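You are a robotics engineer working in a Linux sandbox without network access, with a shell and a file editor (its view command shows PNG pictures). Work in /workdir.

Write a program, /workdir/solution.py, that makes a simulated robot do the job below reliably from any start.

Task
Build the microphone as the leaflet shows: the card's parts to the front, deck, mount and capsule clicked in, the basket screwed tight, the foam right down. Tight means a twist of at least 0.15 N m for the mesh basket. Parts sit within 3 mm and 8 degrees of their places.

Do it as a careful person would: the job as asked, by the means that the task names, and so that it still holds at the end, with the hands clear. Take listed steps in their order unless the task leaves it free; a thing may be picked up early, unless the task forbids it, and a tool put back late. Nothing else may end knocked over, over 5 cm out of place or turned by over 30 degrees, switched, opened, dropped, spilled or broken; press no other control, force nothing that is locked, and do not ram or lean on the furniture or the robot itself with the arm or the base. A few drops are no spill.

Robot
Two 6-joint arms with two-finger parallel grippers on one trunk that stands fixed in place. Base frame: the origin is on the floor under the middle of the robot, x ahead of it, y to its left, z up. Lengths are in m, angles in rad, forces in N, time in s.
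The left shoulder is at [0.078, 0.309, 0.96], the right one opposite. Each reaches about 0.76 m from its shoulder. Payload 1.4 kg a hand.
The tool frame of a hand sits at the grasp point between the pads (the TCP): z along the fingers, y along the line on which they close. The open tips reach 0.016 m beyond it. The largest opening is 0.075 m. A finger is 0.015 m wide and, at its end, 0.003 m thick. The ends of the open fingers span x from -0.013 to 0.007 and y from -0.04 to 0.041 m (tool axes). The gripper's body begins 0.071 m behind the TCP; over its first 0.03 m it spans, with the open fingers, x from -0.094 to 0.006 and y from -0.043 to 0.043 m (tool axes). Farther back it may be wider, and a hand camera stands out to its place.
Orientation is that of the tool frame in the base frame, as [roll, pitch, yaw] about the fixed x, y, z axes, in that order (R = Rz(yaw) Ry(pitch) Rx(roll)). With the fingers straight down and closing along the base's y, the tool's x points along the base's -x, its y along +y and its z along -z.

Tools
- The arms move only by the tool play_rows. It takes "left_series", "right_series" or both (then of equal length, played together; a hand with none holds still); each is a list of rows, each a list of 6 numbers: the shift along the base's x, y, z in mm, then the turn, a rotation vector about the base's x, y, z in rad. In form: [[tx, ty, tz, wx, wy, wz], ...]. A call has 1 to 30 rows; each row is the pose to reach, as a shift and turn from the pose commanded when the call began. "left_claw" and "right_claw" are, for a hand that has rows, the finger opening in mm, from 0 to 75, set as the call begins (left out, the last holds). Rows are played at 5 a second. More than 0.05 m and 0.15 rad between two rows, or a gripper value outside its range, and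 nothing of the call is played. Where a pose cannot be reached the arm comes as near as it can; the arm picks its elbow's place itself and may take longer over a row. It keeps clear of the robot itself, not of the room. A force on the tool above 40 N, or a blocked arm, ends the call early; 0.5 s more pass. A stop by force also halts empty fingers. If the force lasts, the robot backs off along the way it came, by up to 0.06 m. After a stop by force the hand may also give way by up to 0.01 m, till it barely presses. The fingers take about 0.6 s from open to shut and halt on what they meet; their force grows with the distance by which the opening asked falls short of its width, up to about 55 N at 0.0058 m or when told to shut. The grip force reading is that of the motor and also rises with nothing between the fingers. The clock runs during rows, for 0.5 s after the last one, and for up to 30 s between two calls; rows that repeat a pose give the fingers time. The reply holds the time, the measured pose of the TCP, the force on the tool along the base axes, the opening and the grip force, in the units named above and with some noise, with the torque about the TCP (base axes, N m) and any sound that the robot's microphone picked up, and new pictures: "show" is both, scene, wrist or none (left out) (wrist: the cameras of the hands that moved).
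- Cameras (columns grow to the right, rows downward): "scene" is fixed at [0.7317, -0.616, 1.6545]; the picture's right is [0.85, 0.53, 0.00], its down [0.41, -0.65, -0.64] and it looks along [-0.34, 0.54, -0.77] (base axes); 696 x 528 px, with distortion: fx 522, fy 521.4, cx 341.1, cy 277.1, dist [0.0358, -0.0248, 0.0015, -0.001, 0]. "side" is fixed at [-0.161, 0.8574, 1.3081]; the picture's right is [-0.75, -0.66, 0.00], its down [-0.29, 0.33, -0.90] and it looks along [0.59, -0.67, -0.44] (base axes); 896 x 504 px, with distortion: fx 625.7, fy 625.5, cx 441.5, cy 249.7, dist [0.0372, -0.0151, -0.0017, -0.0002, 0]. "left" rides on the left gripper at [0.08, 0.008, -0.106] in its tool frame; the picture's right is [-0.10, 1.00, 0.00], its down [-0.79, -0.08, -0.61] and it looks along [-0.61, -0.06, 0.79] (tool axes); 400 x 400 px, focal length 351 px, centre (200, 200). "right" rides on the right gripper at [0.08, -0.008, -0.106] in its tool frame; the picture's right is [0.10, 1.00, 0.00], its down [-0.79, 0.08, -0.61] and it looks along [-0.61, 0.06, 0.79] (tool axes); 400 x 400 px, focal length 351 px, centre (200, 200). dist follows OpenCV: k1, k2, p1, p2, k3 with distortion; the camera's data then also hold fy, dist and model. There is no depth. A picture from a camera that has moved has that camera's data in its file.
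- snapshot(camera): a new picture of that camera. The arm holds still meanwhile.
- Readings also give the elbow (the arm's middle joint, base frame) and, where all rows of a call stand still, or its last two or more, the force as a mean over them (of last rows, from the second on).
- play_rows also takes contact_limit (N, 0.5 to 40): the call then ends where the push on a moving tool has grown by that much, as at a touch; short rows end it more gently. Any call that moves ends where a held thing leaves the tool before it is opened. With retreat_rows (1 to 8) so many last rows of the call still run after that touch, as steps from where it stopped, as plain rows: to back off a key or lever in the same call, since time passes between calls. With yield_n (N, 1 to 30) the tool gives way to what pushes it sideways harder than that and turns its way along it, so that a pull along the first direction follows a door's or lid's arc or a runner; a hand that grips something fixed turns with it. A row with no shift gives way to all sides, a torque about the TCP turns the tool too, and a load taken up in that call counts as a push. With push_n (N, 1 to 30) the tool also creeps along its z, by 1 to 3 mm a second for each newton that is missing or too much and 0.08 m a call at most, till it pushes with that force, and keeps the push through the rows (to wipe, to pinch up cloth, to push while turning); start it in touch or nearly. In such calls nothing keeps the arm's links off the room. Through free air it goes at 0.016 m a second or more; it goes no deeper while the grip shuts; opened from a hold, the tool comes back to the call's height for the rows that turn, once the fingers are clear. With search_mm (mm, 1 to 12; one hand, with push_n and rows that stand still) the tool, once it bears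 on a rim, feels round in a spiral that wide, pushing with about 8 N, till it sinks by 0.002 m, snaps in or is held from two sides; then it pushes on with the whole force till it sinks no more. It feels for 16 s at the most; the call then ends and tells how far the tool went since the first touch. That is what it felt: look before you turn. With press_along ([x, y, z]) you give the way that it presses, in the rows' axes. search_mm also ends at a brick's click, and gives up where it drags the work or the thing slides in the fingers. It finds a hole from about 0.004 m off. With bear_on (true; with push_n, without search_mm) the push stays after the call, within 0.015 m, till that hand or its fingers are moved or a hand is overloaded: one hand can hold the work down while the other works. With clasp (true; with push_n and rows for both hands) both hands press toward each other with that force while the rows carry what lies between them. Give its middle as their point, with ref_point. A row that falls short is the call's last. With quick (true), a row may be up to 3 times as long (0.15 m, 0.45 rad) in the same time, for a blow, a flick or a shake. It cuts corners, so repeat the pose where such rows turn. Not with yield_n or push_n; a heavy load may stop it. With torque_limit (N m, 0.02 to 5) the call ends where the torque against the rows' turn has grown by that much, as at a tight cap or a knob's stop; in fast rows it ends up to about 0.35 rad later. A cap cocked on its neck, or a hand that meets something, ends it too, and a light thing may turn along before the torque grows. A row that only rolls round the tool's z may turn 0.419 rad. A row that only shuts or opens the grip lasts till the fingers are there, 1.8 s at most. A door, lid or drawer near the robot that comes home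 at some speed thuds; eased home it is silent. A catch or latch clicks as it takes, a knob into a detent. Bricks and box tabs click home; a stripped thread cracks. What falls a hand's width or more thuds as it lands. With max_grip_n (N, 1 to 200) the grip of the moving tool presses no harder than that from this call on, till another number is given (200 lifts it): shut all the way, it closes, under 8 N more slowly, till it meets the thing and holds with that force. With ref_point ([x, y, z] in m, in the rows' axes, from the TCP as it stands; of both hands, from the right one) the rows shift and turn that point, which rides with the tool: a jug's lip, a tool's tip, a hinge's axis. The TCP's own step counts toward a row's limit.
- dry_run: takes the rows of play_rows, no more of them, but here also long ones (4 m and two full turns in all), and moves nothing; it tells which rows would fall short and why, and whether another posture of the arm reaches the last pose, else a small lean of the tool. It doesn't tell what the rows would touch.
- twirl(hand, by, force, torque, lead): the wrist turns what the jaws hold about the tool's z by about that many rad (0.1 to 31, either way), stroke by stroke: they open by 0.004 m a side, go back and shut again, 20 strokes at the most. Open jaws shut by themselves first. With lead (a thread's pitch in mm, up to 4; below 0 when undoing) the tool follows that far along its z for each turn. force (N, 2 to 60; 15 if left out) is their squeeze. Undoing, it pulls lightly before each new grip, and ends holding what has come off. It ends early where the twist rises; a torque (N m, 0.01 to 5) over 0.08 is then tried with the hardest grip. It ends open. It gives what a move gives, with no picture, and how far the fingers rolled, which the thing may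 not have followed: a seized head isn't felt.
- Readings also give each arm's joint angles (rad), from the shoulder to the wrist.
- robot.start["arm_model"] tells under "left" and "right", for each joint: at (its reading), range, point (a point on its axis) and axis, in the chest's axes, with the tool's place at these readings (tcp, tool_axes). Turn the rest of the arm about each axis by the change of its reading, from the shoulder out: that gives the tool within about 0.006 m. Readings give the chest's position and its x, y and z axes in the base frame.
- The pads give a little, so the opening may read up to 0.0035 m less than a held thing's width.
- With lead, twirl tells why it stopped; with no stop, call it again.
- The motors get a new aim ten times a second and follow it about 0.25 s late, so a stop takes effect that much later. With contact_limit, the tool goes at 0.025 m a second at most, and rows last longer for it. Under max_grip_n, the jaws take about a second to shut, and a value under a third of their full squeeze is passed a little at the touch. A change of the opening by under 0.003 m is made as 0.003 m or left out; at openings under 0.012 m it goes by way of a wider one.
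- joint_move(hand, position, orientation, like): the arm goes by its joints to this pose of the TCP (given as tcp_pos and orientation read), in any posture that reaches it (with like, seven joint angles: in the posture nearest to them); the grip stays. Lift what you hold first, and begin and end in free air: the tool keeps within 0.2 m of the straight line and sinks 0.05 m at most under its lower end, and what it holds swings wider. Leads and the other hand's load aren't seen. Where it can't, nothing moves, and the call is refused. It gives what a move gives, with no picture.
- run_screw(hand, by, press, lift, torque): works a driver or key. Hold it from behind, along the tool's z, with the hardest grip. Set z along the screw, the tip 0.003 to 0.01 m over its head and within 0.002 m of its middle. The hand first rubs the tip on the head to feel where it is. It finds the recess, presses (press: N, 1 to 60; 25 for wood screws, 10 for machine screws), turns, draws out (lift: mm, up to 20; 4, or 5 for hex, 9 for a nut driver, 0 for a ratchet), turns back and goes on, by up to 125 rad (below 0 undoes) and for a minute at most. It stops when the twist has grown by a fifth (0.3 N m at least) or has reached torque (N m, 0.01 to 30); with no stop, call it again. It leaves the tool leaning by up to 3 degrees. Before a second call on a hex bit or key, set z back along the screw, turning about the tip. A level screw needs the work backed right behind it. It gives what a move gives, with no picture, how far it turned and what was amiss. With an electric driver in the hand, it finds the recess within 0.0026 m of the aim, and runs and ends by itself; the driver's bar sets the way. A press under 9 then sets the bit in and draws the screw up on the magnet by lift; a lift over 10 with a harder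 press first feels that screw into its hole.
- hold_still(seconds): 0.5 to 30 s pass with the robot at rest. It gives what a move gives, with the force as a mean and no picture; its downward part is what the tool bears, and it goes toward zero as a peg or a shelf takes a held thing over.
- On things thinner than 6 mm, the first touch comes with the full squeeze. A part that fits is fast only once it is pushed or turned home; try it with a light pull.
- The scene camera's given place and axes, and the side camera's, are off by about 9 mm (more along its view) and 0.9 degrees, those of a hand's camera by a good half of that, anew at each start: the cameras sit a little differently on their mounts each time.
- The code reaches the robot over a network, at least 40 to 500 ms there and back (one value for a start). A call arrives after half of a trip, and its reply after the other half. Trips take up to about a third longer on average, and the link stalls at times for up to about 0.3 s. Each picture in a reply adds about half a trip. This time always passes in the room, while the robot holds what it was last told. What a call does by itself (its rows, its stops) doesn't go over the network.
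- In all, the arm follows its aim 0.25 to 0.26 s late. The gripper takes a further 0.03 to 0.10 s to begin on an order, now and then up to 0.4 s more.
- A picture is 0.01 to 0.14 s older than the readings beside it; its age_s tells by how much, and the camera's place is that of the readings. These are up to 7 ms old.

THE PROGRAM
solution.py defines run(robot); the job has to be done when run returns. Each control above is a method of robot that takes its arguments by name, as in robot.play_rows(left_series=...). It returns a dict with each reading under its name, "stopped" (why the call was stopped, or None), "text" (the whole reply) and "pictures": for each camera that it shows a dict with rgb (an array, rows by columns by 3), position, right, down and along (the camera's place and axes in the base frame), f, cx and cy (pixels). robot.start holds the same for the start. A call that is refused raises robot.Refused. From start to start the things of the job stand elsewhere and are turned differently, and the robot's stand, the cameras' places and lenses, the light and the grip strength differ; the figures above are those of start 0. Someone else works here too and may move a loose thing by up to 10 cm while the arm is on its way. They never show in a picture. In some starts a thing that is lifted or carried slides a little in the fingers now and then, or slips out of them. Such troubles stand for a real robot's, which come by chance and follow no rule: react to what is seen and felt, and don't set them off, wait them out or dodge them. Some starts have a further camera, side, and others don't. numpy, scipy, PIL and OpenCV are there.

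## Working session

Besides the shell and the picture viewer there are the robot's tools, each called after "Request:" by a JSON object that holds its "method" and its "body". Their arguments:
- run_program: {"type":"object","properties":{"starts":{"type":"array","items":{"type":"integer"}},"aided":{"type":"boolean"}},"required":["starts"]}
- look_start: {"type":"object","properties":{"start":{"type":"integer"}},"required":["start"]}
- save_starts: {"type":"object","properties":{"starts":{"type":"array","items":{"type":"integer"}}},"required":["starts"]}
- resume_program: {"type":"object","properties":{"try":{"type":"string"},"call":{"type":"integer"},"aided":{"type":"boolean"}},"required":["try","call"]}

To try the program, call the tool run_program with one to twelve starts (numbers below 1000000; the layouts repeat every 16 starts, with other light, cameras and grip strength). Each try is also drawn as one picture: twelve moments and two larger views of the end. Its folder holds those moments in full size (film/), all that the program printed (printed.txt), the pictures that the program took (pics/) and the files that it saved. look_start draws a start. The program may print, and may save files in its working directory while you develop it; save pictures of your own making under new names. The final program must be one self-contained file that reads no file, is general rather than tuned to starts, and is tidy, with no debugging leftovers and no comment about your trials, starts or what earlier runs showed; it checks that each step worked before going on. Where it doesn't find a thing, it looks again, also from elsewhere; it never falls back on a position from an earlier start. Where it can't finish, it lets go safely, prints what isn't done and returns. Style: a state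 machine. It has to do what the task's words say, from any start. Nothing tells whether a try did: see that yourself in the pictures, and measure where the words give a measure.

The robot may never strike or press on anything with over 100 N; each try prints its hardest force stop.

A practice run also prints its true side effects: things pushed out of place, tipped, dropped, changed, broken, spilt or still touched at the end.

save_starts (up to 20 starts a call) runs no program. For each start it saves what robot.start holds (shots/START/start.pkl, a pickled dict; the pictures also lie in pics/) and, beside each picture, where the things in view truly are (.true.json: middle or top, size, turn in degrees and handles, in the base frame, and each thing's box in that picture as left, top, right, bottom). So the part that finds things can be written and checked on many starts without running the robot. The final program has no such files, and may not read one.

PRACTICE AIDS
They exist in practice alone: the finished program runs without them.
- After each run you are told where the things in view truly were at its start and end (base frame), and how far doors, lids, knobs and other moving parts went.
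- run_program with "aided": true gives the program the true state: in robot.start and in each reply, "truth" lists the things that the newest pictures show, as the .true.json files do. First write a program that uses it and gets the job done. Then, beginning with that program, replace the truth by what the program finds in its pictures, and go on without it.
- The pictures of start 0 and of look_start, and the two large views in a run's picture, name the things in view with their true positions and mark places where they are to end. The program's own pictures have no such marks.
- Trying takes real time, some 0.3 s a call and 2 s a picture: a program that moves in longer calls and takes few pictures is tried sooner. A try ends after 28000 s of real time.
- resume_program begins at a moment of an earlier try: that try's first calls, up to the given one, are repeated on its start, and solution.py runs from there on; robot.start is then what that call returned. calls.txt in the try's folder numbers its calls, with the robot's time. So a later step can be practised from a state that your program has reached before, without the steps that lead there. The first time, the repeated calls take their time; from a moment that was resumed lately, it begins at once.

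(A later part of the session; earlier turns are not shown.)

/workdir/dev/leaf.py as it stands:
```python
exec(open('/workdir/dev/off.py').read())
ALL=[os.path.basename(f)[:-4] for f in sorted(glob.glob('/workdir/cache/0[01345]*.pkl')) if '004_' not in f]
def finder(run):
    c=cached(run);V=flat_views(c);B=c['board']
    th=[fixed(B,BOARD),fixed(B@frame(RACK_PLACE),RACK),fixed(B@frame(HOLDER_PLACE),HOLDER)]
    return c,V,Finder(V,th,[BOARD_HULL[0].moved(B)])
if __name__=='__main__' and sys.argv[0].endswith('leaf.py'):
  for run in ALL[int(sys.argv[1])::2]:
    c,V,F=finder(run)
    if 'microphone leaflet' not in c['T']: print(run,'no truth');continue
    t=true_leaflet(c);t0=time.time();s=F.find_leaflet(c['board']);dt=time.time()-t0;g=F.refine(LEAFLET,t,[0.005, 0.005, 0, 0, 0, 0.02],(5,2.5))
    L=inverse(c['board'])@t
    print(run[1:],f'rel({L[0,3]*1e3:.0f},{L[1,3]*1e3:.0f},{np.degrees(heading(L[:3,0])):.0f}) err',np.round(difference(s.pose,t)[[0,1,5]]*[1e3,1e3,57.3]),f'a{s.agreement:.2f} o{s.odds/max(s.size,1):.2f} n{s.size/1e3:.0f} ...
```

```bash
cd /workdir && cat dev/trace.py && cat dev/replay.py && ls runs/062_start110 | head -80
```

```text
import pickle, time, traceback, sys
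np.set_printoptions(precision=1, suppress=True, linewidth=190)
EX = []; LOG = []; BASE = [0]; TRUE = {}; JOB = [None]; DRAW = [True]
_out = open('trace.txt', 'w')
class Stop(Exception): pass
def tr(*a): print(BASE[0] + len(LOG), *a, file=_out, flush=True)
NAMES={'foot':'microphone foot','card':'circuit card','tube':'body tube','deck':'capsule deck','mount':'capsule mount','capsule':'microphone capsule','basket':'mesh basket','foam':'foam hood'}
def truth(r):
    t = r.get('truth') or []
    t = t['things'] if isinstance(t, dict) else t
    return {x['name']: x for x in t}
_call = Rig.call
def _logged(self, control, **arguments):
    r = _call(self, control, **arguments)
    LOG.append(dict(name=control, args=arguments, reply=r))
    if r['stopped']: tr('STOP', r['stopped'])
    if 'out of reach' in r['text']: tr('OUT', r['text'][r['text'].find('out of reach'):][:160].split('\n')[0])
    if 'leant' in r['text']: tr('LEANT', re.findall('.*leant.*', r['text']))
    if r.get('heard'): tr('HEARD', r['heard'])
    for n, t in truth(r).items():
        if n in TRUE and norm(np.array(t['centre']) - TRUE[n]['centre']) > .002 and not (JOB[0] and JOB[0].to_do and NAMES[JOB[0].part.name] == n and (JOB[0].bench.holder(JOB[0].part) or JOB[0].part.is_guided())):
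            tr('MOVED', n, (np.array(t['centre']) - TRUE[n]['centre']) * 1e3)
        TRUE[n] = t
    return r
Rig.call = _logged
def true_rel(rig, part):
    T = truth(rig.reply); n = NAMES[part.name]
    if n not in T or NAMES['foot'] not in TRUE: return ''
    a, b = T[n], TRUE[NAMES['foot']]
    return f"TRUE xy{(np.array(a['centre']) - b['centre'])[:2] * 1e3} z{a['foot_top_z'][0] * 1e3 - 769:.0f} yaw{wrapped(a['yaw'] - b['yaw'], 360):.0f} tilt{a['tilt']:.0f}"
_Fit = Fit.__init__; LAST = [None]
def _fit(self, sights, *a): self.sights = sights; _Fit(self, sights, *a)
_apply = Fit.apply
def _applied(self): _apply(self); LAST[0] = self, self.sights
Fit.apply = _applied
Fit.__init__ = _fit
def draw_last(name):
    fit, sights = LAST[0]; ims = []
    for view, _, _ in sights:
        im = cv2.resize((255 * (view.rgb[..., ::-1] / 255.) ** .7).astype(np.uint8), None, fx=2, fy=2, interpolation=cv2.INTER_CUBIC)
        for t in fit.traces:
            if t.view is view:
                loc = transform(inverse(view.camera.pose()) @ t.thing.pose(), t.points); ok = t.support(loc, 1.).max(1) > .12
                for p, o in zip(view.project(loc), ok): cv2.circle(im, tuple(np.round(((p + .5) * 2 - .5) * 4).astype(int).tolist()), 3, (0, 255, 0) if o else (255, 0, 255), -1, cv2.LINE_AA, 2)
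        ims.append(cv2.rotate(im[:640], cv2.ROTATE_180))
    cv2.imwrite(name, np.hstack(ims), [1, 90])
_examine = Bench.examine
def _drawn(self, arms, parts, spreads=None, stages=FROM_AFAR, trials=()):
    p = parts[0]; arm = self.holder(p); before = arm.grip if arm else p.pose
    r = _examine(self, arms, parts, spreads, stages, trials)
    if DRAW[0]: draw_last(f'ex{BASE[0] + len(LOG):04d}.jpg')
    SH = {id(q.shape): q.name for q in self.parts}; SH.update({id(FINGERS[1]): 'f+', id(FINGERS[-1]): 'f-', id(BOARD): 'BOARD', id(RACK): 'RACK', id(HOLDER): 'HOLDER', id(LEAFLET): 'LEAFLET'})
    EX.append(dict(call=BASE[0] + len(LOG), part=p.name, held=bool(arm), q={k.name: tuple(v) for k, v in r.items()}, true=truth(self.rig.reply), views=[dict(hand=v.stance.arm.hand, camera=v.camera.pose(), tint=self.tint[v.stance.arm.hand],
        matched=[(SH[id(t.shape)], t.pose()) for t in m], hiding=[(SH[id(t.shape)], t.pose()) for t in h]) for v, m, h in LAST[0][1]]))
    d = difference(arm.grip if arm else p.pose, before) * [1e3, 1e3, 1e3, 57.3, 57.3, 57.3]; s = ''
    if p.base and p.base in self.built:
        pose = arm.pose() @ arm.grip if arm else p.pose; L = inverse(p.home()) @ p.likest(pose, p.home())
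        if norm(L[:2, 3]) < .02: s = f'off{L[:3, 3] * 1e3}{rotation_vector(L[:3, :3]) * 57.3} ' + true_rel(self.rig, p)
    tr('  ex', 'T' * bool(len(trials)), p.name, ' '.join(f'{a * 100:.0f}/{c * 100:.0f}/{n}' for a, n, c in r.values()), f'd{d}', s)
    return r
Bench.examine = _drawn
def wrap(cls, name, show):
    f = getattr(cls, name)
    def g(self, *a, **k):
        r = f(self, *a, **k); s = show(self, r, *a, **k)
        if s: tr(s)
        return r
    setattr(cls, name, g)
def _found(self, r, part, *a):
    t = TRUE.get(NAMES[part.name]); c = transform(r.pose, part.shape.centre)
    return f'  find {part.name} agr{r.agreement:.2f} odds{r.odds / max(r.size, 1):.2f} n{r.size:.0f} at{c * 1e3} up{r.pose[:3, 2] * 10}' + (f" err{(c - t['centre']) * 1e3}" if t else '')
wrap(Finder, 'find', _found)
wrap(Finder, 'find_leaflet', lambda s, r, b: f'  leaflet {r.agreement:.2f} {r.pose[:3, 3] * 1e3}')
wrap(Evidence, 'darkness', lambda s, r, m, p: f'  marks {r}' if len(r) == 2 else '')
wrap(Ends, 'evidence', lambda s, r, *a: f'  ends {r:.2f}' if r < 0.5 and r else '')
wrap(Bench, 'calibrate', lambda s, r, v: f'  calibrate {r[1]:.2f} {s.board[:3, 3] * 1e3}')
wrap(Fitter, 'press', lambda s, r, arm, f: f'    press {f:.0f} h{s.height(arm) * 1e3 if arm.held else 0:.1f}')
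wrap(Fitter, 'sink', lambda s, r, arm, f: f'    sink {f * 1e3:.0f} h{s.height(arm) * 1e3:.1f}')
wrap(Fitter, 'lower', lambda s, r, arm, f: f'    lower {f * 1e3:.0f} h{s.height(arm) * 1e3:.1f}')
SEEN = [3]
def _stroked(s, r, arm, length):
    tw = s.shortfalls[SEEN[0]:]; SEEN[0] = len(s.shortfalls); T = truth(s.rig.reply); d = T.get('capsule deck')
    return f'    stroke {s.turned:.1f} {r} ' + ' '.join(f'{t * 1e3:.0f}' for t in tw) + (f" deck{wrapped(d['yaw'] - TRUE['microphone foot']['yaw'], 180):.0f}" if d else '')
wrap(Screwer, 'stroke', _stroked)
wrap(Hands, 'take', lambda s, r, part, m: f'  taken w{m.arm.opening * 1e3:.1f}/{m.width * 1e3:.1f} dev{difference(inverse(m.arm.grip), m.hold)[:3] * 1e3}')
wrap(Job, 'after', lambda s, r, st, t: f'TROUBLE {t}')
def _chosen(s, r):
    m = s.move
    if r is State.TAKE: return f'  move {m.arm.hand} cost{m.cost:.1f} w{m.width * 1e3:.0f} lean{np.degrees(lean(m.hold)):.0f} through={m.through}{' SLIDING' * m.sliding} goal={None if m.goal is None else (m.goal[:3, 3] * 1e3, m.goal[:3, 2] * 10)}'
wrap(Job, 'choose', _chosen); wrap(Job, 'place_foot', _chosen)
def snapshot_of(job, state):
    b = job.bench; P = b.parts; ix = lambda L: [P.index(p) for p in L]
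    plain = lambda o, skip: {k: v for k, v in o.__dict__.items() if k not in skip}
    return dict(calls=BASE[0] + len(LOG), state=state, tint=b.tint, board=b.board, leaflet=b.leaflet, furniture=[(x.pose, x.half, x.round) for x in b.furniture], poses=[p.pose for p in P],
                pen=[p.holds.penalties for p in P], built=ix(b.built), lost=ix(b.lost), to_do=ix(job.to_do), sounds=job.rig.sounds, job=plain(job, ('robot', 'rig', 'bench', 'hands', 'scout', 'fitter', 'screwer', 'to_do', 'move', 'arms') + STATES),
                move=job.move and tuple(job.move._replace(arm=job.move.arm.hand)), true=TRUE, failures=b.failures,
                arms={h: dict(plain(a, ('errors', 'held')), E=a.errors.__dict__, H=P.index(a.held) if a.held else None) for h, a in job.rig.arms.items()})
STATES = tuple(s.value for s in State)
def restore(job, s):
    b = job.bench; P = b.parts; A = job.rig.arms; BASE[0] = s['calls']; TRUE.update(s['true']); b.failures = s.get('failures', [])
    b.tint, b.board, b.leaflet = s['tint'], s['board'], s['leaflet']; b.furniture = [Block(*x) for x in s['furniture']]
    b.built, b.lost, job.to_do = ([P[i] for i in s[k]] for k in ('built', 'lost', 'to_do')); job.rig.sounds = s['sounds']; job.__dict__.update(s['job'])
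    for p, T, pen in zip(P, s['poses'], s['pen']):
        p.pose = T
        if len(pen) == len(p.holds.penalties): p.holds.penalties[:] = pen
    job.move = s['move'] and Transfer(*s['move'])._replace(arm=A[s['move'][1]])
    for h, a in A.items():
        d = dict(s['arms'][h]); a.errors.__dict__.update(d.pop('E')); k = d.pop('H'); a.held = None if k is None else P[k]; a.__dict__.update(d)
    return State(s['state'])
def _state(name):
    f = getattr(Job, name)
    def g(self):
        tr(name.upper(), self.part.name if self.to_do else '', f"t{self.rig.reply['clock']:.0f}")
        if DRAW[0] and name not in ('next_part', 'survey'): pickle.dump(snapshot_of(self, name), open(f'c{BASE[0] + len(LOG):04d}_{name}.state', 'wb'))
        return f(self)
    setattr(Job, name, g)
for _n in STATES: _state(_n)
_arm_init = Arm.__init__
def _init(self, hand, reply):
    _arm_init(self, hand, reply if hand in (reply.get('pictures') or {}) else dict(reply, pictures={hand: dict(position=ORIGIN, right=X, down=Y, along=Z)}))
Arm.__init__ = _init
def run(robot):
    job = JOB[0] = Job(robot); TRUE.update(truth(robot.start))
    try:
        job.run(*([restore(job, STATE)] if STATE else []))
    except Stop:
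        pass
    except Exception:
        tr(traceback.format_exc()); print('CRASH', traceback.format_exc()[-150:])
    finally:
        pickle.dump(EX, open('ex.pkl', 'wb'))
        if DRAW[0]: pickle.dump(dict(start=robot.start, log=LOG, base=BASE[0]), open('log.pkl', 'wb'))
"""usage: replay.py RUN [STATEFILE]: feeds a logged run's replies to the current code (as long as its calls are the same)."""
import glob,pickle,sys,os
for _f in sorted(glob.glob('/workdir/src/m*.py')): exec(compile(open(_f).read(),_f,'exec'))
os.makedirs('/tmp/rp',exist_ok=True);os.chdir('/tmp/rp')
exec(compile(open('/workdir/dev/trace.py').read(),'trace','exec'))
class Diverged(BaseException): pass
class Replay:
    class Refused(Exception): pass
    def __init__(s,run,state=None,strict=True):
        s.d=pickle.load(open(f'/workdir/runs/{run}/log.pkl','rb'));s.n=0 if state is None else state['calls']-s.d['base'];s.strict=strict
        s.start=s.d['log'][s.n-1]['reply'] if s.n else s.d['start']
    def __getattr__(s,name):
        def f(**k):
            if s.n>=len(s.d['log']): raise Diverged('end')
            l=s.d['log'][s.n];s.n+=1
            if l['name']!=name or set(k)!=set(l['args']) or s.strict and any(np.shape(k[x])!=np.shape(l['args'][x]) for x in k): raise Diverged(s.n+s.d['base'])
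            return l['reply']
        return f
def state_of(run,name): return pickle.load(open(glob.glob(f'/workdir/runs/{run}/c{name}*.state')[0],'rb'))
def job_at(run,name,strict=True):
    s=state_of(run,name);job=JOB[0]=Job(Replay(run,s,strict));return job,restore(job,s)
def play(job,state):
    try: job.run(state)
    except Diverged as e: print('diverged',e)
if __name__=='__main__' and len(sys.argv)>1 and sys.argv[0].endswith('replay.py'):
    if len(sys.argv)>2: play(*job_at(sys.argv[1],sys.argv[2]))
    else: JOB[0]=Job(Replay(sys.argv[1]));play(JOB[0],State.SURVEY)
    print(open('/tmp/rp/trace.txt').read())
c0033_choose.state
c0033_locate.state
c0033_place_foot.state
c0033_take.state
c0055_set_down.state
c0066_choose.state
c0066_place_foot.state
c0066_take.state
c0079_set_down.state
c0088_choose.state
c0088_take.state
c0102_insert.state
c0107_recover.state
c0110_choose.state
c0110_insert.state
c0110_locate.state
c0110_take.state
c0146_check.state
c0150_choose.state
c0150_take.state
c0166_insert.state
c0200_check.state
c0205_choose.state
c0205_take.state
c0220_insert.state
c0251_check.state
c0257_choose.state
c0257_take.state
c0276_insert.state
c0314_check.state
c0318_choose.state
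c0318_take.state
c0332_insert.state
c0350_check.state
c0354_choose.state
c0356_take.state
c0369_insert.state
c0414_check.state
c0418_tighten.state
c0629_check.state
c0632_choose.state
c0632_take.state
c0643_insert.state
c0667_check.state
c0672_finish.state
calls.txt
ex.pkl
ex0036.jpg
ex0066.jpg
ex0069.jpg
ex0081.jpg
ex0087.jpg
ex0088.jpg
ex0092.jpg
ex0093.jpg
ex0107.jpg
ex0110.jpg
ex0113.jpg
ex0120.jpg
ex0127.jpg
ex0136.jpg
ex0139.jpg
ex0150.jpg
ex0154.jpg
ex0169.jpg
ex0172.jpg
ex0174.jpg
ex0185.jpg
ex0195.jpg
ex0196.jpg
ex0205.jpg
ex0210.jpg
ex0224.jpg
ex0233.jpg
ex0241.jpg
ex0257.jpg
ex0260.jpg
ex0279.jpg
ex0290.jpg
ex0300.jpg
```

```bash
cd /workdir && sed -n 1,75p runs/062_start110/trace.txt | cut -c1-210; sed -n 1,200p src/m5_vision.py
```

```text
0 SURVEY foot t0
33   calibrate 0.69 [ 400.5 -101.6  769. ]
33   leaflet 0.99 [410.  538.3 760. ]
33   find foam agr0.75 odds2.23 n19692 at[ 333.4 -350.6  801.3] up[-0.  0. 10.] err[-5.6 -0.6  0.3]
33   find tube agr0.97 odds1.64 n26906 at[447.8  32.4 808.3] up[ 0. -0. 10.] err[-6.2 -0.6 -0.7]
33   find foot agr0.94 odds0.81 n60431 at[370.2 -85.2 833.5] up[ 0.  0. 10.] err[-5.8 -0.2  0.5]
33   find card agr0.74 odds2.01 n8799 at[345.   37.8 787.1] up[-6.2 -5.  -6.1] err[-6.  -0.2  0.1]
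33   find basket agr0.95 odds1.29 n19701 at[ 443.4 -212.1  791.2] up[-9.4 -3.4 -0. ] err[-6.6 -0.1 -0.8]
33   find deck agr0.89 odds1.60 n4691 at[444.2 117.7 779.7] up[ 0. -0. 10.] err[-6.8 -0.3 -0.3]
33   find capsule agr0.95 odds1.54 n3435 at[ 353.6 -231.1  794. ] up[ 0. -0. 10.] err[-5.4 -1.1 -0. ]
33   marks [198.9   0. ]
33   find mount agr0.98 odds1.90 n1746 at[359.3 119.1 783.4] up[-0. -0. 10.] err[-6.7 -0.9  0.4]
33 LOCATE foot t100
33 CHOOSE foot t100
33 PLACE_FOOT foot t100
33   move right cost0.4 w37 lean10 through=False goal=(array([366. , -72.5, 769. ]), array([ 0.,  0., 10.]))
33 TAKE foot t100
36   ex  foot 89/85/579 d[-0.2  0.1 -0.   0.1 -0.1  0.6] 
54   taken w37.1/36.8 dev[ 0.   2.2 -1.7]
55 SET_DOWN foot t166
66   ex  foot 91/90/619 d[-0.1 -1.1 -0.   0.1 -0.  -0.1] 
66 CHOOSE foot t187
66 PLACE_FOOT foot t187
66 NEXT_PART foot t187
66 CHOOSE card t187
66   move right cost14.1 w32 lean100 through=False goal=(array([ 426.7, -291.4,  787.2]), array([ 0. , -9.7, -2.4]))
66 TAKE card t187
69   ex  card 100/82/70 d[ 0.2 -0.2 -0.1 -0.   0.  -0.5] 
77   taken w31.3/32.0 dev[ 0.  -0.5  0.1]
79 SET_DOWN card t214
81   ex  card 99/73/88 d[ 0.  -0.1 -0.4  0.5 -0.2  0.5] 
87   ex  card 62/87/95 d[ 2.7 -4.3 -0.1 -0.  -0.  -6. ] 
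88   ex T card 59/87/96 d[ 0.1 -0.2 -0.  -0.  -0.  -0.1] 
88 CHOOSE card t236
88   move right cost8.4 w32 lean70 through=False goal=None
88 TAKE card t236
92   ex  card 56/89/129 d[-2.9  5.   0.  -0.  -0.   6. ] 
93   ex T card 58/90/129 d[ 0. -0.  0. -0. -0.  0.] 
101   taken w31.3/32.0 dev[ 0.  -0.  -0.1]
102 INSERT card t267
107   ex  card 46/64/235 93/80/459 d[-2.6  0.5  8.9 -0.8 -5.5  0.3] off[ 1.7 -7.3 89.8][-5.4 -1.   1.3] TRUE xy[4. 1.] z143 yaw-180 tilt151
107 TROUBLE the card has slid in the fingers
107 RECOVER card t288
110   ex  card 79/66/100 d[-1.  -0.1  2.9  0.2 -3.8  0. ] off[  0.7 -12.8  88.1][-9.4 -0.5  1.2] TRUE xy[4. 1.] z143 yaw-180 tilt151
110 LOCATE card t292
110 CHOOSE card t292
110   move right cost10.8 w31 lean61 through=False goal=None
110 TAKE card t292
110 INSERT card t292
113   ex  card 58/62/203 90/81/544 d[-0.5  0.   1.3  0.6 -4.8  0.4] off[ 0.3  3.  79.1][-3.7  0.3 -0.6] TRUE xy[-6.  1.] z132 yaw179 tilt161
120   ex  card 65/62/202 92/80/537 d[-0.7 -0.1  2.1 -0.2 -3.1 -0.3] off[-0.9 -2.8 78.2][-4.   0.4  0.3] TRUE xy[ 0. -1.] z132 yaw-180 tilt165
127   ex  card 65/59/188 93/80/549 d[ 0.2  0.  -0.2 -0.6 -1.3 -0.5] off[ 1.1 -0.5 78.1][-1.9 -0.2  1.5] TRUE xy[0. 1.] z132 yaw-180 tilt168
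136   ex  card 74/60/162 94/81/539 d[-0.2 -0.1  0.9 -0.7 -4.7 -1. ] off[-0.3 -1.9 78.4][-5.4 -0.   1. ] TRUE xy[ 1. -1.] z133 yaw178 tilt169
139   ex  card 70/61/179 95/82/571 d[-0.6  0.1  0.5  0.4 -4.8  0.9] off[ 0.9 -0.5 77.8][-5.3 -0.6 -1.2] TRUE xy[2. 0.] z132 yaw177 tilt174
140     sink 68 h71.3
143     lower 57 h59.6
146 CHECK card t354
150   ex T card 100/84/44 94/92/531 d[ -1.4   0.9 -58.1  -0.2   0.8   0. ] off[-0.6  0.8  1.6][ 0.3  0.2 -0.1] TRUE xy[6. 0.] z54 yaw179 tilt180
150 NEXT_PART card t364
150 CHOOSE tube t364
150   move left cost2.0 w46 lean20 through=True goal=None
150 TAKE tube t364
154   ex  tube 98/96/250 d[ 0.2 -0.2 -0.1 -0.   0.   1.6] 
165   taken w45.6/45.8 dev[0.2 0.1 0.3]
166 INSERT tube t405
169   ex  tube 76/84/450 83/88/576 48/82/33 d[ 0.2  0.   0.1 -0.1 -0.7 -0. ] off[ 2.5  1.  88. ][-0.1  0.1 -0. ] TRUE xy[-1.  3.] z135 yaw139 tilt0
172   ex  tube 74/83/447 80/87/567 52/80/33 d[ 0. -0.  0.  0.  0.  0.] off[-0.  -0.9 84.6][-0.4  0.3 -0. ] TRUE xy[0. 0.] z132 yaw139 tilt0
174   ex  tube 74/83/446 81/87/555 55/86/33 d[ 0.   0.  -0.1  0.1 -0.1  0.3] off[-0.4 -0.3 84.7][-0.3  0.4 -0. ] TRUE xy[0. 0.] z132 yaw139 tilt0
175     sink 74 h76.0
179     lower 12 h7.6
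185   ex  tube 72/89/437 81/91/607 0/0/0 d[-0.1  0.1  0.5  0.   0.2  0.4] off[-1.7 -1.3  8.6][-0.5  0.3 -0. ] TRUE xy[ 1. -1.] z57 yaw139 tilt0
195   ex  tube 72/89/441 82/92/581 0/0/0 d[ 0.1  0.1 -0.1 -0.   0.1  0.2] off[-1.  -0.9  8. ][-0.3  0.3 -0. ] TRUE xy[ 1. -1.] z56 yaw140 tilt0
196   ex  tube 72/89/440 83/92/579 0/0/0 d[ 0.1 -0.   0.   0.   0.1  0. ] off[-0.9 -0.7  7.8][-0.3  0.2 -0. ] TRUE xy[ 0. -1.] z56 yaw140 tilt0
197     sink 0 h1.2
197     lower 0 h1.2


# ----------------------------------------------------------------------------- pictures

LOWEST_ROW = 316
WOBBLE = np.r_[[0.0006] * 3, [0.002] * 3]


class Placed:
    """Something with a shape whose pose follows from unknowns."""

    def __init__(self, place, unknowns=(), shape=None):
        self.place, self.unknowns, self.shape = place, list(unknowns), shape

    def pose(self):
        return self.place(*(u.value for u in self.unknowns))

    def linearised(self, columns, size):
        """The pose, and its twist about the room's origin for each standardised unknown in columns."""
        pose, twists = self.pose(), np.zeros((6, size))
        for k, unknown in enumerate(self.unknowns):
            if unknown in columns:
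                values = [u.value for u in self.unknowns]
                values[k] = unknown.value + unknown.root.T * 1e-3
                change = difference(self.place(*values), pose) * 1e3
                change[:, :3] += np.cross(pose[:3, 3], change[:, 3:])
                twists[:, columns[unknown]] += change.T
        return pose, twists


def fixed(pose, shape):
    return Placed(lambda: pose, (), shape)


def loose(pose, shape, spread, pivot=ORIGIN):
    """A thing near a pose, free to shift and to turn about its pivot by the spreads, in the room's axes."""
    middle = pose @ frame(pivot)
    return Placed(lambda x: nudged(middle, x) @ frame(-pivot), [Unknown(np.maximum(spread, 1e-6))], shape)


class Stance(Placed):
    """Where a hand was when a reply came."""

    def __init__(self, arm):
        motors = arm.motors

        def place(errors, wobble):
            return arm.base(errors) @ chain(bent_joints(motors, errors))[0] @ small_motion(wobble)

        super().__init__(place, [arm.errors, Unknown(WOBBLE)])
        self.arm, self.opening = arm, arm.opening

    def carrying(self, local, unknowns=(), shape=None):
        """Something that rides on this hand; local gives its pose in the tool frame."""
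        count = len(self.unknowns)
        return Placed(lambda *v: self.place(*v[:count]) @ local(*v[count:]), [*self.unknowns, *unknowns], shape)

    def fingers(self):
        return [self.carrying(lambda s=side: frame(Y * s * self.opening / 2), (), FINGERS[side]) for side in FINGERS]


class View:
    """A hand camera's picture."""

    def __init__(self, stance, picture, tint):
        self.stance, self.focal = stance, picture["f"]
        self.centre = np.array([picture["cx"], picture["cy"]]) - 0.5
        self.camera = stance.carrying(stance.arm.camera_seat, [stance.arm.errors])
        self.rgb, self.fingers = picture["rgb"], stance.fingers()
        self.balance(tint)

    def balance(self, tint):
        """Take colours against the one that the mat has in this camera."""
        self.image = cv2.GaussianBlur(self.rgb / np.float32(tint), (0, 0), 0.55)
        soft = cv2.GaussianBlur(self.image, (0, 0), 0.6) + np.float32(0.06)
        light = np.log(soft.mean(2))
        contrast = np.sqrt(cv2.blur((light - cv2.blur(light, (7, 7))) ** 2, (5, 5)))
        self.colours = np.dstack([np.log(soft[..., 0] / soft[..., 1]), np.log(soft[..., 2] / soft[..., 1]),
                                  light, contrast])
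        self._misfits = {}

    def misfit(self, material, shaded):
        """How many spreads, squared, each pixel's colour lies from a material's, which may be in the shade."""
        if (material, shaded) not in self._misfits:
            middle, spread = np.float32(COLOURS[MATERIALS[material]])[:, :3]
            error, shade = (self.colours[..., :3] - middle) / spread, SHADE / spread
            depth = shaded * np.clip(error @ shade / (shade @ shade + 1.5), 0, 1.2)
            self._misfits[material, shaded] = ((error - depth[..., None] * shade) ** 2).sum(2) + 1.5 * depth ** 2
        return self._misfits[material, shaded]

    def likeness(self, materials, pixels, shaded=False):
        """How well the pixels in each row suit that row's material, from 0 to 1."""
        result = np.ones(pixels.shape[:-1], np.float32)
        for material in set(materials) - {0}:
            rows = materials == material
            result[rows] = 1 / (1 + (read_pixels(self.misfit(material, shaded), pixels[rows]) / 7) ** 2)
        return result

    def project(self, local):
        return local[..., :2] / np.maximum(local[..., 2:], 1e-3) * self.focal + self.centre

    def rays(self, pixels):
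        return np.concatenate([(pixels - self.centre) / self.focal, np.ones(pixels.shape[:-1] + (1,))], -1)

    def shows(self, pixels, border=3):
        return (pixels > border).all(-1) & (pixels[..., 0] < 399 - border) & (pixels[..., 1] < LOWEST_ROW)


def read_pixels(image, pixels):
    pixels = pixels.astype(np.float32)
    return cv2.remap(image, pixels[..., 0], pixels[..., 1], cv2.INTER_LINEAR, borderMode=cv2.BORDER_REPLICATE)


def passing(directions, centre, radius):
    """Which rays from the camera pass through a ball."""
    return np.nonzero(centre @ centre - np.maximum(directions @ centre, 0) ** 2 <= radius ** 2)[0]


def cast(rays, scene):
    """Depth, thing number, material and normal at which rays from the camera first meet a scene of (shape, pose)."""
    depth, thing = np.full(len(rays), np.inf), np.full(len(rays), -1)
    material, normal = np.zeros(len(rays), int), np.zeros((len(rays), 3))
    directions = unit(rays)
    for number, (shape, pose) in enumerate(scene):
        R, place = pose[:3, :3], pose[:3, 3]
        within = passing(directions, R @ shape.centre + place, shape.radius)
        for solid in shape.solids if len(within) else ():
            near = within[passing(directions[within], R @ solid.centre + place, solid.radius)]
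            if len(near):
                reach, normals = solid.hit(-place @ R, rays[near] @ R)
                first = reach < depth[near]
                near = near[first]
                depth[near], thing[near], material[near] = reach[first], number, solid.material
                normal[near] = normals[first] @ R.T
    return depth, thing, material, normal


class Traces:
    """Points of one thing in one view, each with the places across its edge where the picture has a like edge."""

    def __init__(self, view, thing, points, across, places, weights):
        self.view, self.thing = view, thing
        self.points, self.across, self.places, self.weights = points, across, places, weights

    def errors(self, local):
        return (self.view.project(local) * self.across).sum(1)[:, None] - self.places

    def support(self, local, width):
        return self.weights * np.exp(-0.5 * (self.errors(local) / width) ** 2)


def strongest_peaks(profiles, offsets, weights, count):
    """Offsets and weights of the weightiest local maxima in each row of profiles."""
    before, middle, after = profiles[:, :-2], profiles[:, 1:-1], profiles[:, 2:]
    weights = weights[:, 1:-1] * ((middle > before) & (middle >= after))
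    places = offsets[1:-1] + (offsets[1] - offsets[0]) / 2 * (before - after) / np.minimum(before + after - 2 * middle, -1e-9)
    best = np.argsort(-weights, 1)[:, :count]
    return np.take_along_axis(places, best, 1), np.take_along_axis(weights, best, 1)


def image_directions(view, local, tangents):
    pixels = view.project(local)
    along = unit(view.project(local + tangents * 1e-4) - pixels)
    return pixels, along, along[:, ::-1] * [-1, 1]


def trace_edges(view, thing, scene, number, reach):
    """Match the visible edges of the scene's thing with this number, up to reach pixels away."""
    shape, pose = scene[number]
    if not len(passing(Z[None], transform(pose, shape.centre), shape.radius + 0.63 * norm(transform(pose, shape.centre)))):
        return None
    solids = shape.solids[:1] if shape is BOARD else shape.solids
    points, tangents = map(np.vstack, zip(*(solid.outline(inverse(pose)[:3, 3]) for solid in solids)))
    local = transform(pose, points)
    pixels, along, across = image_directions(view, local, tangents @ pose[:3, :3].T)
    keep = np.nonzero(view.shows(pixels) & (local[:, 2] > 0.03))[0]
    if len(keep) < 3:
        return None
    keep = keep[cast(view.rays(pixels[keep]), scene)[0] > local[keep, 2] - 0.0004]
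    cells = np.c_[np.round(pixels[keep] / 3), np.round(heading(along[keep]) % np.pi)]
    keep = keep[np.unique(cells, True, axis=0)[1]]
    one, two = (cast(view.rays(pixels[keep] + across[keep] * s), scene) for s in (-1.2, 1.2))
    plain = (one[1] == two[1]) & (one[2] == two[2])
    worth = np.where(plain, 0.4 * (norm(one[3] - two[3]) > 0.5), 1.0) * ((one[1] == number) | (two[1] == number))
    if shape is BOARD:
        worth *= (one[1] == number) & (two[1] == number)
    keep, sides, worth = keep[worth > 0], (one[2][worth > 0], two[2][worth > 0]), worth[worth > 0]
    if len(keep) < 3:
        return None
    pixels, along, across = pixels[keep], along[keep], across[keep]
    step = 0.5 if reach < 10 else 1.0
    offsets = np.arange(-reach, reach + 0.1, step)
    line = pixels[:, None] + across[:, None] * offsets[:, None]

    def strip(shift):
        return sum(read_pixels(view.image, line + (across * shift + along * t)[:, None]) for t in (-1.5, 0, 1.5)) / 3

    low, high = strip(-0.6), strip(0.6)
    change = norm(high - low)
    strength = change / (norm(high + low) / 2 + 0.5)
```

```bash
cd /workdir && grep -n "CARD" src/m4_shapes.py -A6 | head -30; python3 -c "
import cv2,numpy as np
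ims=[cv2.imread(f'runs/062_start110/ex{n:04d}.jpg') for n in (69,88,93,107)]
a=np.hstack([cv2.resize(i,None,fx=.5,fy=.5,interpolation=cv2.INTER_AREA) for i in ims[:3]])
b=cv2.resize(ims[3],None,fx=.75,fy=.75,interpolation=cv2.INTER_AREA)
cv2.imwrite('/tmp/a.png',np.vstack([a,b[:, :a.shape[1]]]))"
```

```text
135:CARD = Shape(cuboid("green", 16, 1.2, (0, 66)), cuboid("steel", 9, (-12.2, -1.2), (12, 26)),
136-             *(drum(material, 3.6, 30.8, 43.2, frame((x, -0.0044, 0)), 16)
137-               for material, x in (("yellow", -0.006), ("blue", 0.006))))
138-TUBE = Shape(drum("blue", 22.9, 0, 79.7), drum("any", 20.8, -0.05, 1), drum("any", 20.8, 78.7, 79.75))
139-DECK = Shape(drum("black", 19.4, 0, 6), drum("steel", 22.8, 6, 15.2), drum("brass", 19.6, 15.2, 21.6),
140-             drum("black", 11.4, 20.6, 21.63), cuboid("hole", 8.4, 5.9, (20.6, 21.66)))
141-MOUNT = Shape(Solid("orange", np.array([(a * (8 - cut), b * (5.5 - cut), z) for a in (-1, 1) for b in (-1, 1)
```

View /tmp/a.png

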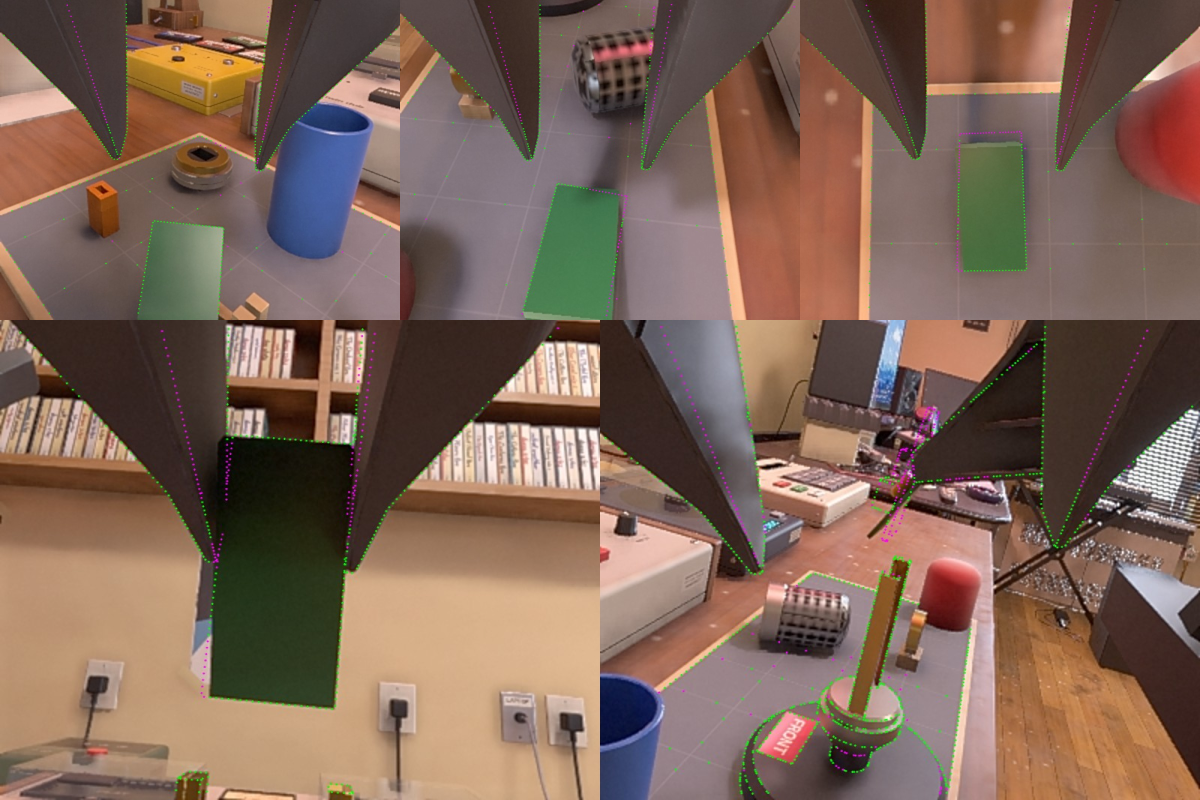

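```bash
cd /workdir && cat src/mb_scout.py | sed -n 1,150p; cat dev/findall.py; ls cache | head -80; ls runs | grep -E "start(14|30|46|62|78|94|110)$"
```

```text
# ----------------------------------------------------------------------------- looking round

WORKPLACE = np.array([0.45, -0.06, MAT])
SEARCHED = np.array([[-0.16, -0.42, 0], [0.13, 0.42, 0]])
SEARCH_ORDER = ("foam", "tube", "foot", "card", "basket", "deck", "capsule", "mount")


def in_open_view(cameras, points):
    """Which points each camera pose shows beside and between its fingers, and how far off they are."""
    local = transform(inverse(cameras), points)
    u, v = np.moveaxis(local[..., :2] / np.maximum(local[..., 2:], 1e-3) * 351 + 200, -1, 0)
    inside = (local[..., 2] > 0) & (np.abs(u - 200) < 180) & (v > 20)
    return inside & ((v < 150) | ((np.abs(u - 200) < 70) & (v < 290))), norm(local)


def patch(low, high, step=0.03):
    """Points at the height of the parts, between two corners on the ground."""
    x, y = grid(*(np.linspace(a, b, 2 + int((b - a) / step)) for a, b in zip(low[:2], high[:2])))
    return np.c_[x, y, 0 * x + MAT + 0.02]


class Scout:
    """Searches the bench with the hands' cameras."""

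    def __init__(self, hands):
        self.hands, self.bench, self.rig = hands, hands.bench, hands.rig

    def view_from(self, arm, q):
        self.hands.go(arm, q)
        return self.bench.views(arm)[0]

    def free_arms(self):
        """The arms that hold nothing, one after the other, each with wide fingers and the bench to itself."""
        for arm in self.rig.arms.values():
            if not arm.held:
                self.hands.get_ready(arm)
                yield arm

    def overview(self):
        """One view from high up for each hand."""
        views = []
        for arm in self.free_arms():
            side = np.sign(SHOULDER[arm.hand][1])
            q, sight = camera_poses(arm, WORKPLACE - Y * side * 0.06, (0.42, 0.5), (200, 110), 6000)
            roll = np.abs((arm.pose(q) @ arm.camera_seat())[:, 2, 0])
            cost = roll - 3 * sight @ unit([0.3, -side, -1.1]) + 10 * (self.bench.space(arm).clearance(q) < 0.03)
            views += self.view_from(arm, q[cost.argmin()])
        return views

    def cover(self, points, count, distances=(0.27, 0.42)):
        """So many views for each free hand, which between them show these points."""
        views, seen = [], np.zeros(len(points))
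        for arm in self.free_arms():
            own = np.where((points[:, 1] - points[:, 1].mean()) * np.sign(SHOULDER[arm.hand][1]) > -0.05, 1, 0.3)
            targets = points[RANDOM.choice(len(points), 24, p=own / own.sum())]
            q = np.vstack([camera_poses(arm, target, distances, (200, 95), 300)[0] for target in targets])
            q = q[self.bench.space(arm).clearance(q) > 0.03]
            cameras = arm.pose(q) @ arm.camera_seat()
            shown, far = in_open_view(cameras, points)
            steep = cameras[:, 2, 3:] - points[:, 2] > 0.55 * far
            worth = shown * steep * np.minimum(1, np.mean(distances) / far) ** 4 * own
            for _ in range(count if len(q) else 0):
                best = (24 * worth @ 0.3 ** seen / len(points) - travel(arm.joints(), q)).argmax()
                views += self.view_from(arm, q[best])
                seen += worth[best]
                worth[travel(q[best], q) < 0.08] *= 0.3
        return views

    def nests(self, part):
        """The places off the ground where a part can be."""
        nests = [self.bench.board @ nest for nest in part.nests]
        return np.array(nests + list(part.way_home() if part.base in self.bench.built and part in self.bench.lost else ()))

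    def survey(self):
        """Calibrate the arms, and find the furniture and the parts. Returns the parts that remain doubtful."""
        bench = self.bench
        views = self.overview()
        views += self.cover(transform(find_board(views), patch((-0.13, -0.39), (0.13, 0.39)) - Z * MAT), 5)
        fit, agreement = bench.calibrate(views)
        if agreement <= GOOD_CALIBRATION:
            for arm in self.rig.arms.values():
                arm.errors = Unknown(ARM_ERROR_SPREAD, ARM_ERROR_MEAN)
            raise Trouble("the mat does not show clearly")
        fit.learn(*(arm.errors for arm in self.rig.arms.values()))
        finder = bench.finder(views, bench.parts)
        leaflet = finder.find_leaflet(bench.board)
        if leaflet.agreement > 0.6:
            bench.leaflet = leaflet.pose
            finder.accept(LEAFLET, leaflet.pose)
        corners, doubtful = transform(bench.board, SEARCHED)[:, :2], []
        for part in sorted(bench.parts, key=lambda part: SEARCH_ORDER.index(part.name)):
            sighting = finder.find(part, *corners, self.nests(part))
            part.pose = sighting.pose
            if sighting.is_sure():
                finder.accept(part.shape, part.pose)
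            else:
                doubtful.append(part)
        tall = UNSEEN_ROOM[2:] if bench.leaflet is None else [block.moved(bench.leaflet) for block in LEAFLET_HULL]
        bench.furniture = [TABLE_TOP, *(block.moved(bench.board) for block in BOARD_HULL), *finder.devices(bench.board), *tall]
        return doubtful

    def locate(self, part):
        """Search for a part round its last known place, then all over the bench, then round the best guess."""
        bench, place = self.bench, part.middle()
        wanted, sought = (bench.built, bench.microphone()) if part is bench.foot else ([part], part)
        whole = transform(bench.board, SEARCHED * 1.1)
        for reach, count in ((0.14, 2), (None, 4), (0.05, 2)):
            low, high = whole if reach is None else np.minimum([place - reach, place + reach], [whole[1, 0], 1, 1])
            views = bench.steady(self.cover(patch(low, high), count, (0.27, 0.42) if reach is None else (0.2, 0.36)))
            sighting = bench.finder(views, wanted).find(sought, low[:2], high[:2], self.nests(part))
            place = transform(sighting.pose, sought.shape.centre)
            if sighting.is_sure():
                bench.place(part, sighting.pose)
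                return
        raise Trouble(f"the {part.name} is nowhere to be seen")

    def face(self, part):
        """Bring the nearer hand's camera to see a part of the microphone from its front or back. Returns that arm."""
        arm = min(self.rig.arms.values(), key=lambda arm: norm(SHOULDER[arm.hand] - part.middle()))
        self.hands.get_ready(arm)
        other = self.rig.other(arm)
        return self.hands.watch(other, transform(part.home(), part.shape.centre), [other.pose()], self.bench.foot.pose[:3, 0])

    def tell_ends(self, part):
        """Look closely at the ends of a lying part, to see which is which."""
        blocks, evidence = self.bench.blocks([part]), 0.0
        for end in (part.pose @ part.ends.flip, part.pose):
            target, options = transform(end, part.ends.patches.mean((0, 1))), []
            normal = max(part.ends.normals @ end[:3, :3].T, key=lambda normal: normal[2])
            for arm in self.rig.arms.values():
                q, sight = camera_poses(arm, target, (0.14, 0.3), (200, 130), 4000)
                eyes = (arm.pose(q) @ arm.camera_seat())[:, :3, 3]
                lines = target + (eyes - target) * np.linspace(0.03, 0.6, 30)[:, None, None]
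                open_ = np.min([block.distance(lines).min(0) for block in blocks], 0) > 0.001
                worth = -(sight @ normal) / norm(eyes - target) ** 2 * open_ * (Space(arm, blocks).clearance(q) > 0.025)
                options += [(worth.max(), arm, q[worth.argmax()])] if len(q) else []
            worth, arm, q = max(options, key=lambda option: option[0])
            if worth > 7:
                self.hands.get_ready(arm)
                finder = self.bench.finder(self.bench.steady(self.view_from(arm, q)), [part])
                sighting = finder.refine(part.shape, part.pose, AT_REST, FROM_AFAR)
                if sighting.agreement < GOOD_MATCH:
                    raise Lost(part)
                evidence += part.ends.evidence(finder.views, finder.things, sighting.pose)
                if evidence > 0.6:
                    break
        if evidence < 0:
            part.pose = part.pose @ part.ends.flip
"""the survey's finder on all cached surveys; prints what is doubtful or off"""
exec(open('/workdir/dev/leaf.py').read())
NAME=dict(zip(SHAPES.values(),SHAPES))
def test(run):
    c,V,F=finder(run);B=c['board'];s=F.find_leaflet(B);F.accept(LEAFLET,s.pose);out=[];low=[]
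    for p in sorted(kit(),key=lambda p:SEARCH_ORDER.index(p.name)):
        s=F.find(p,*transform(B,SEARCHED)[:,:2],np.array([B@n for n in p.nests]));t=c['T'].get(NAME[p.shape])
        d=norm(transform(s.pose,p.shape.centre)-transform(c['fix'],np.array(t['centre'])))*1e3 if t else -1
        if s.is_sure(): F.accept(p.shape,s.pose)
        if d>6.5 or not s.is_sure() or s.agreement<.68: out.append(f"{p.name}{'' if s.is_sure() else '?'} {d:.0f}mm a{s.agreement:.2f} o{s.odds/max(s.size,1):.2f} n{s.size:.0f}")
    print(run[1:],*out,sep=' | ',flush=True)
if __name__=='__main__' and sys.argv[0].endswith('findall.py'):
    for run in ALL[int(sys.argv[1])::2]: test(run)
004_start0.pkl
004_start3.pkl
009_start0.pkl
009_start1.pkl
009_start2.pkl
009_start3.pkl
009_start4.pkl
009_start5.pkl
009_start6.pkl
009_start7.pkl
010_start24.pkl
010_start25.pkl
010_start26.pkl
010_start27.pkl
010_start28.pkl
010_start29.pkl
010_start30.pkl
010_start31.pkl
030_start2.pkl
030_start3.pkl
030_start4.pkl
030_start8.pkl
038_start2.pkl
038_start3.pkl
038_start4.pkl
038_start8.pkl
043_start0.pkl
043_start5.pkl
043_start6.pkl
043_start8.pkl
044_start33.pkl
044_start39.pkl
044_start39_34.pkl
044_start45.pkl
044_start46.pkl
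044_start47.pkl
044_start5.pkl
051_start72.pkl
051_start78.pkl
051_start80.pkl
051_start81.pkl
051_start82.pkl
051_start83.pkl
052_start87.pkl
052_start89.pkl
052_start92.pkl
052_start93.pkl
052_start95.pkl
052_start97.pkl
col_024_start11.pkl
colours.pkl
ends.pkl
found0.pkl
found1.pkl
found10.pkl
found11.pkl
found12.pkl
found13.pkl
found14.pkl
found15.pkl
found2.pkl
found3.pkl
found4.pkl
found5.pkl
found6.pkl
found7.pkl
found8.pkl
found9.pkl
lines.pkl
poses.pkl
steps.pkl
010_start30
044_start46
050_start78
051_start78
062_start110
```

```bash
cd /workdir && cat dev/leaf.py dev/mkcache2.py; export OMP_NUM_THREADS=1; time python3 dev/mkcache2.py 062_start110 | tail -2
```

```text
exec(open('/workdir/dev/off.py').read())
ALL=[os.path.basename(f)[:-4] for f in sorted(glob.glob('/workdir/cache/0[01345]*.pkl')) if '004_' not in f]
def finder(run):
    c=cached(run);V=flat_views(c);B=c['board']
    th=[fixed(B,BOARD),fixed(B@frame(RACK_PLACE),RACK),fixed(B@frame(HOLDER_PLACE),HOLDER)]
    return c,V,Finder(V,th,[BOARD_HULL[0].moved(B)])
if __name__=='__main__' and sys.argv[0].endswith('leaf.py'):
  for run in ALL[int(sys.argv[1])::2]:
    c,V,F=finder(run)
    if 'microphone leaflet' not in c['T']: print(run,'no truth');continue
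    t=true_leaflet(c);t0=time.time();s=F.find_leaflet(c['board']);dt=time.time()-t0;g=F.refine(LEAFLET,t,[0.005, 0.005, 0, 0, 0, 0.02],(5,2.5))
    L=inverse(c['board'])@t
    print(run[1:],f'rel({L[0,3]*1e3:.0f},{L[1,3]*1e3:.0f},{np.degrees(heading(L[:3,0])):.0f}) err',np.round(difference(s.pose,t)[[0,1,5]]*[1e3,1e3,57.3]),f'a{s.agreement:.2f} o{s.odds/max(s.size,1):.2f} n{s.size/1e3:.0f}k | true a{g.agreement:.2f} o{g.odds/max(g.size,1):.2f} n{g.size/1e3:.0f}k {dt:.0f}s',flush=True)
"""caches of the surveys of whole tries: mkcache2.py RUN[:first]..."""
exec(open('/workdir/dev/off.py').read())
def survey_views(run,first=0):
    d=load(run)
    class R: start=d['start']
    rig=Rig(R);bench=Bench(rig);views=[];T=truth(d['start'])
    for l in d['log'][first:first+40]:
        r=l['reply']
        for a in rig.arms.values(): a.read(r)
        for h,p in (r.get('pictures') or {}).items():
            if len(views)<12: views.append(View(Stance(rig.arms[h]),p,bench.tint[h]));T.update(truth(r))
    return bench,views,T
def mk(name):
    run,_,first=name.partition(':');b,V,T=survey_views(run,int(first or 0));fit,ag=b.calibrate(V);B=true_board(T)
    c=dict(rgb=[v.rgb for v in V],f=[v.focal for v in V],cams=[v.camera.pose() for v in V],hands=[v.stance.arm.hand for v in V],tags=['survey']*len(V),tools=[v.stance.pose() for v in V],opening=[v.stance.opening for v in V],board=b.board,T=T,fix=b.board@inverse(B),tint=b.tint)
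    pickle.dump(c,open(f'/workdir/cache/{name.replace(":","_")}.pkl','wb'));print(name,np.round(difference(b.board,B)[[0,1,5]]*1e3).astype(int).tolist(),round(ag,2),flush=True)
if __name__=='__main__' and sys.argv[0].endswith('mkcache2.py'):
    for run in sys.argv[1:]: mk(run)
062_start110 [-7, -1, 0] 0.69
real	0m16.185s
user	0m12.872s
sys	0m0.558s
```

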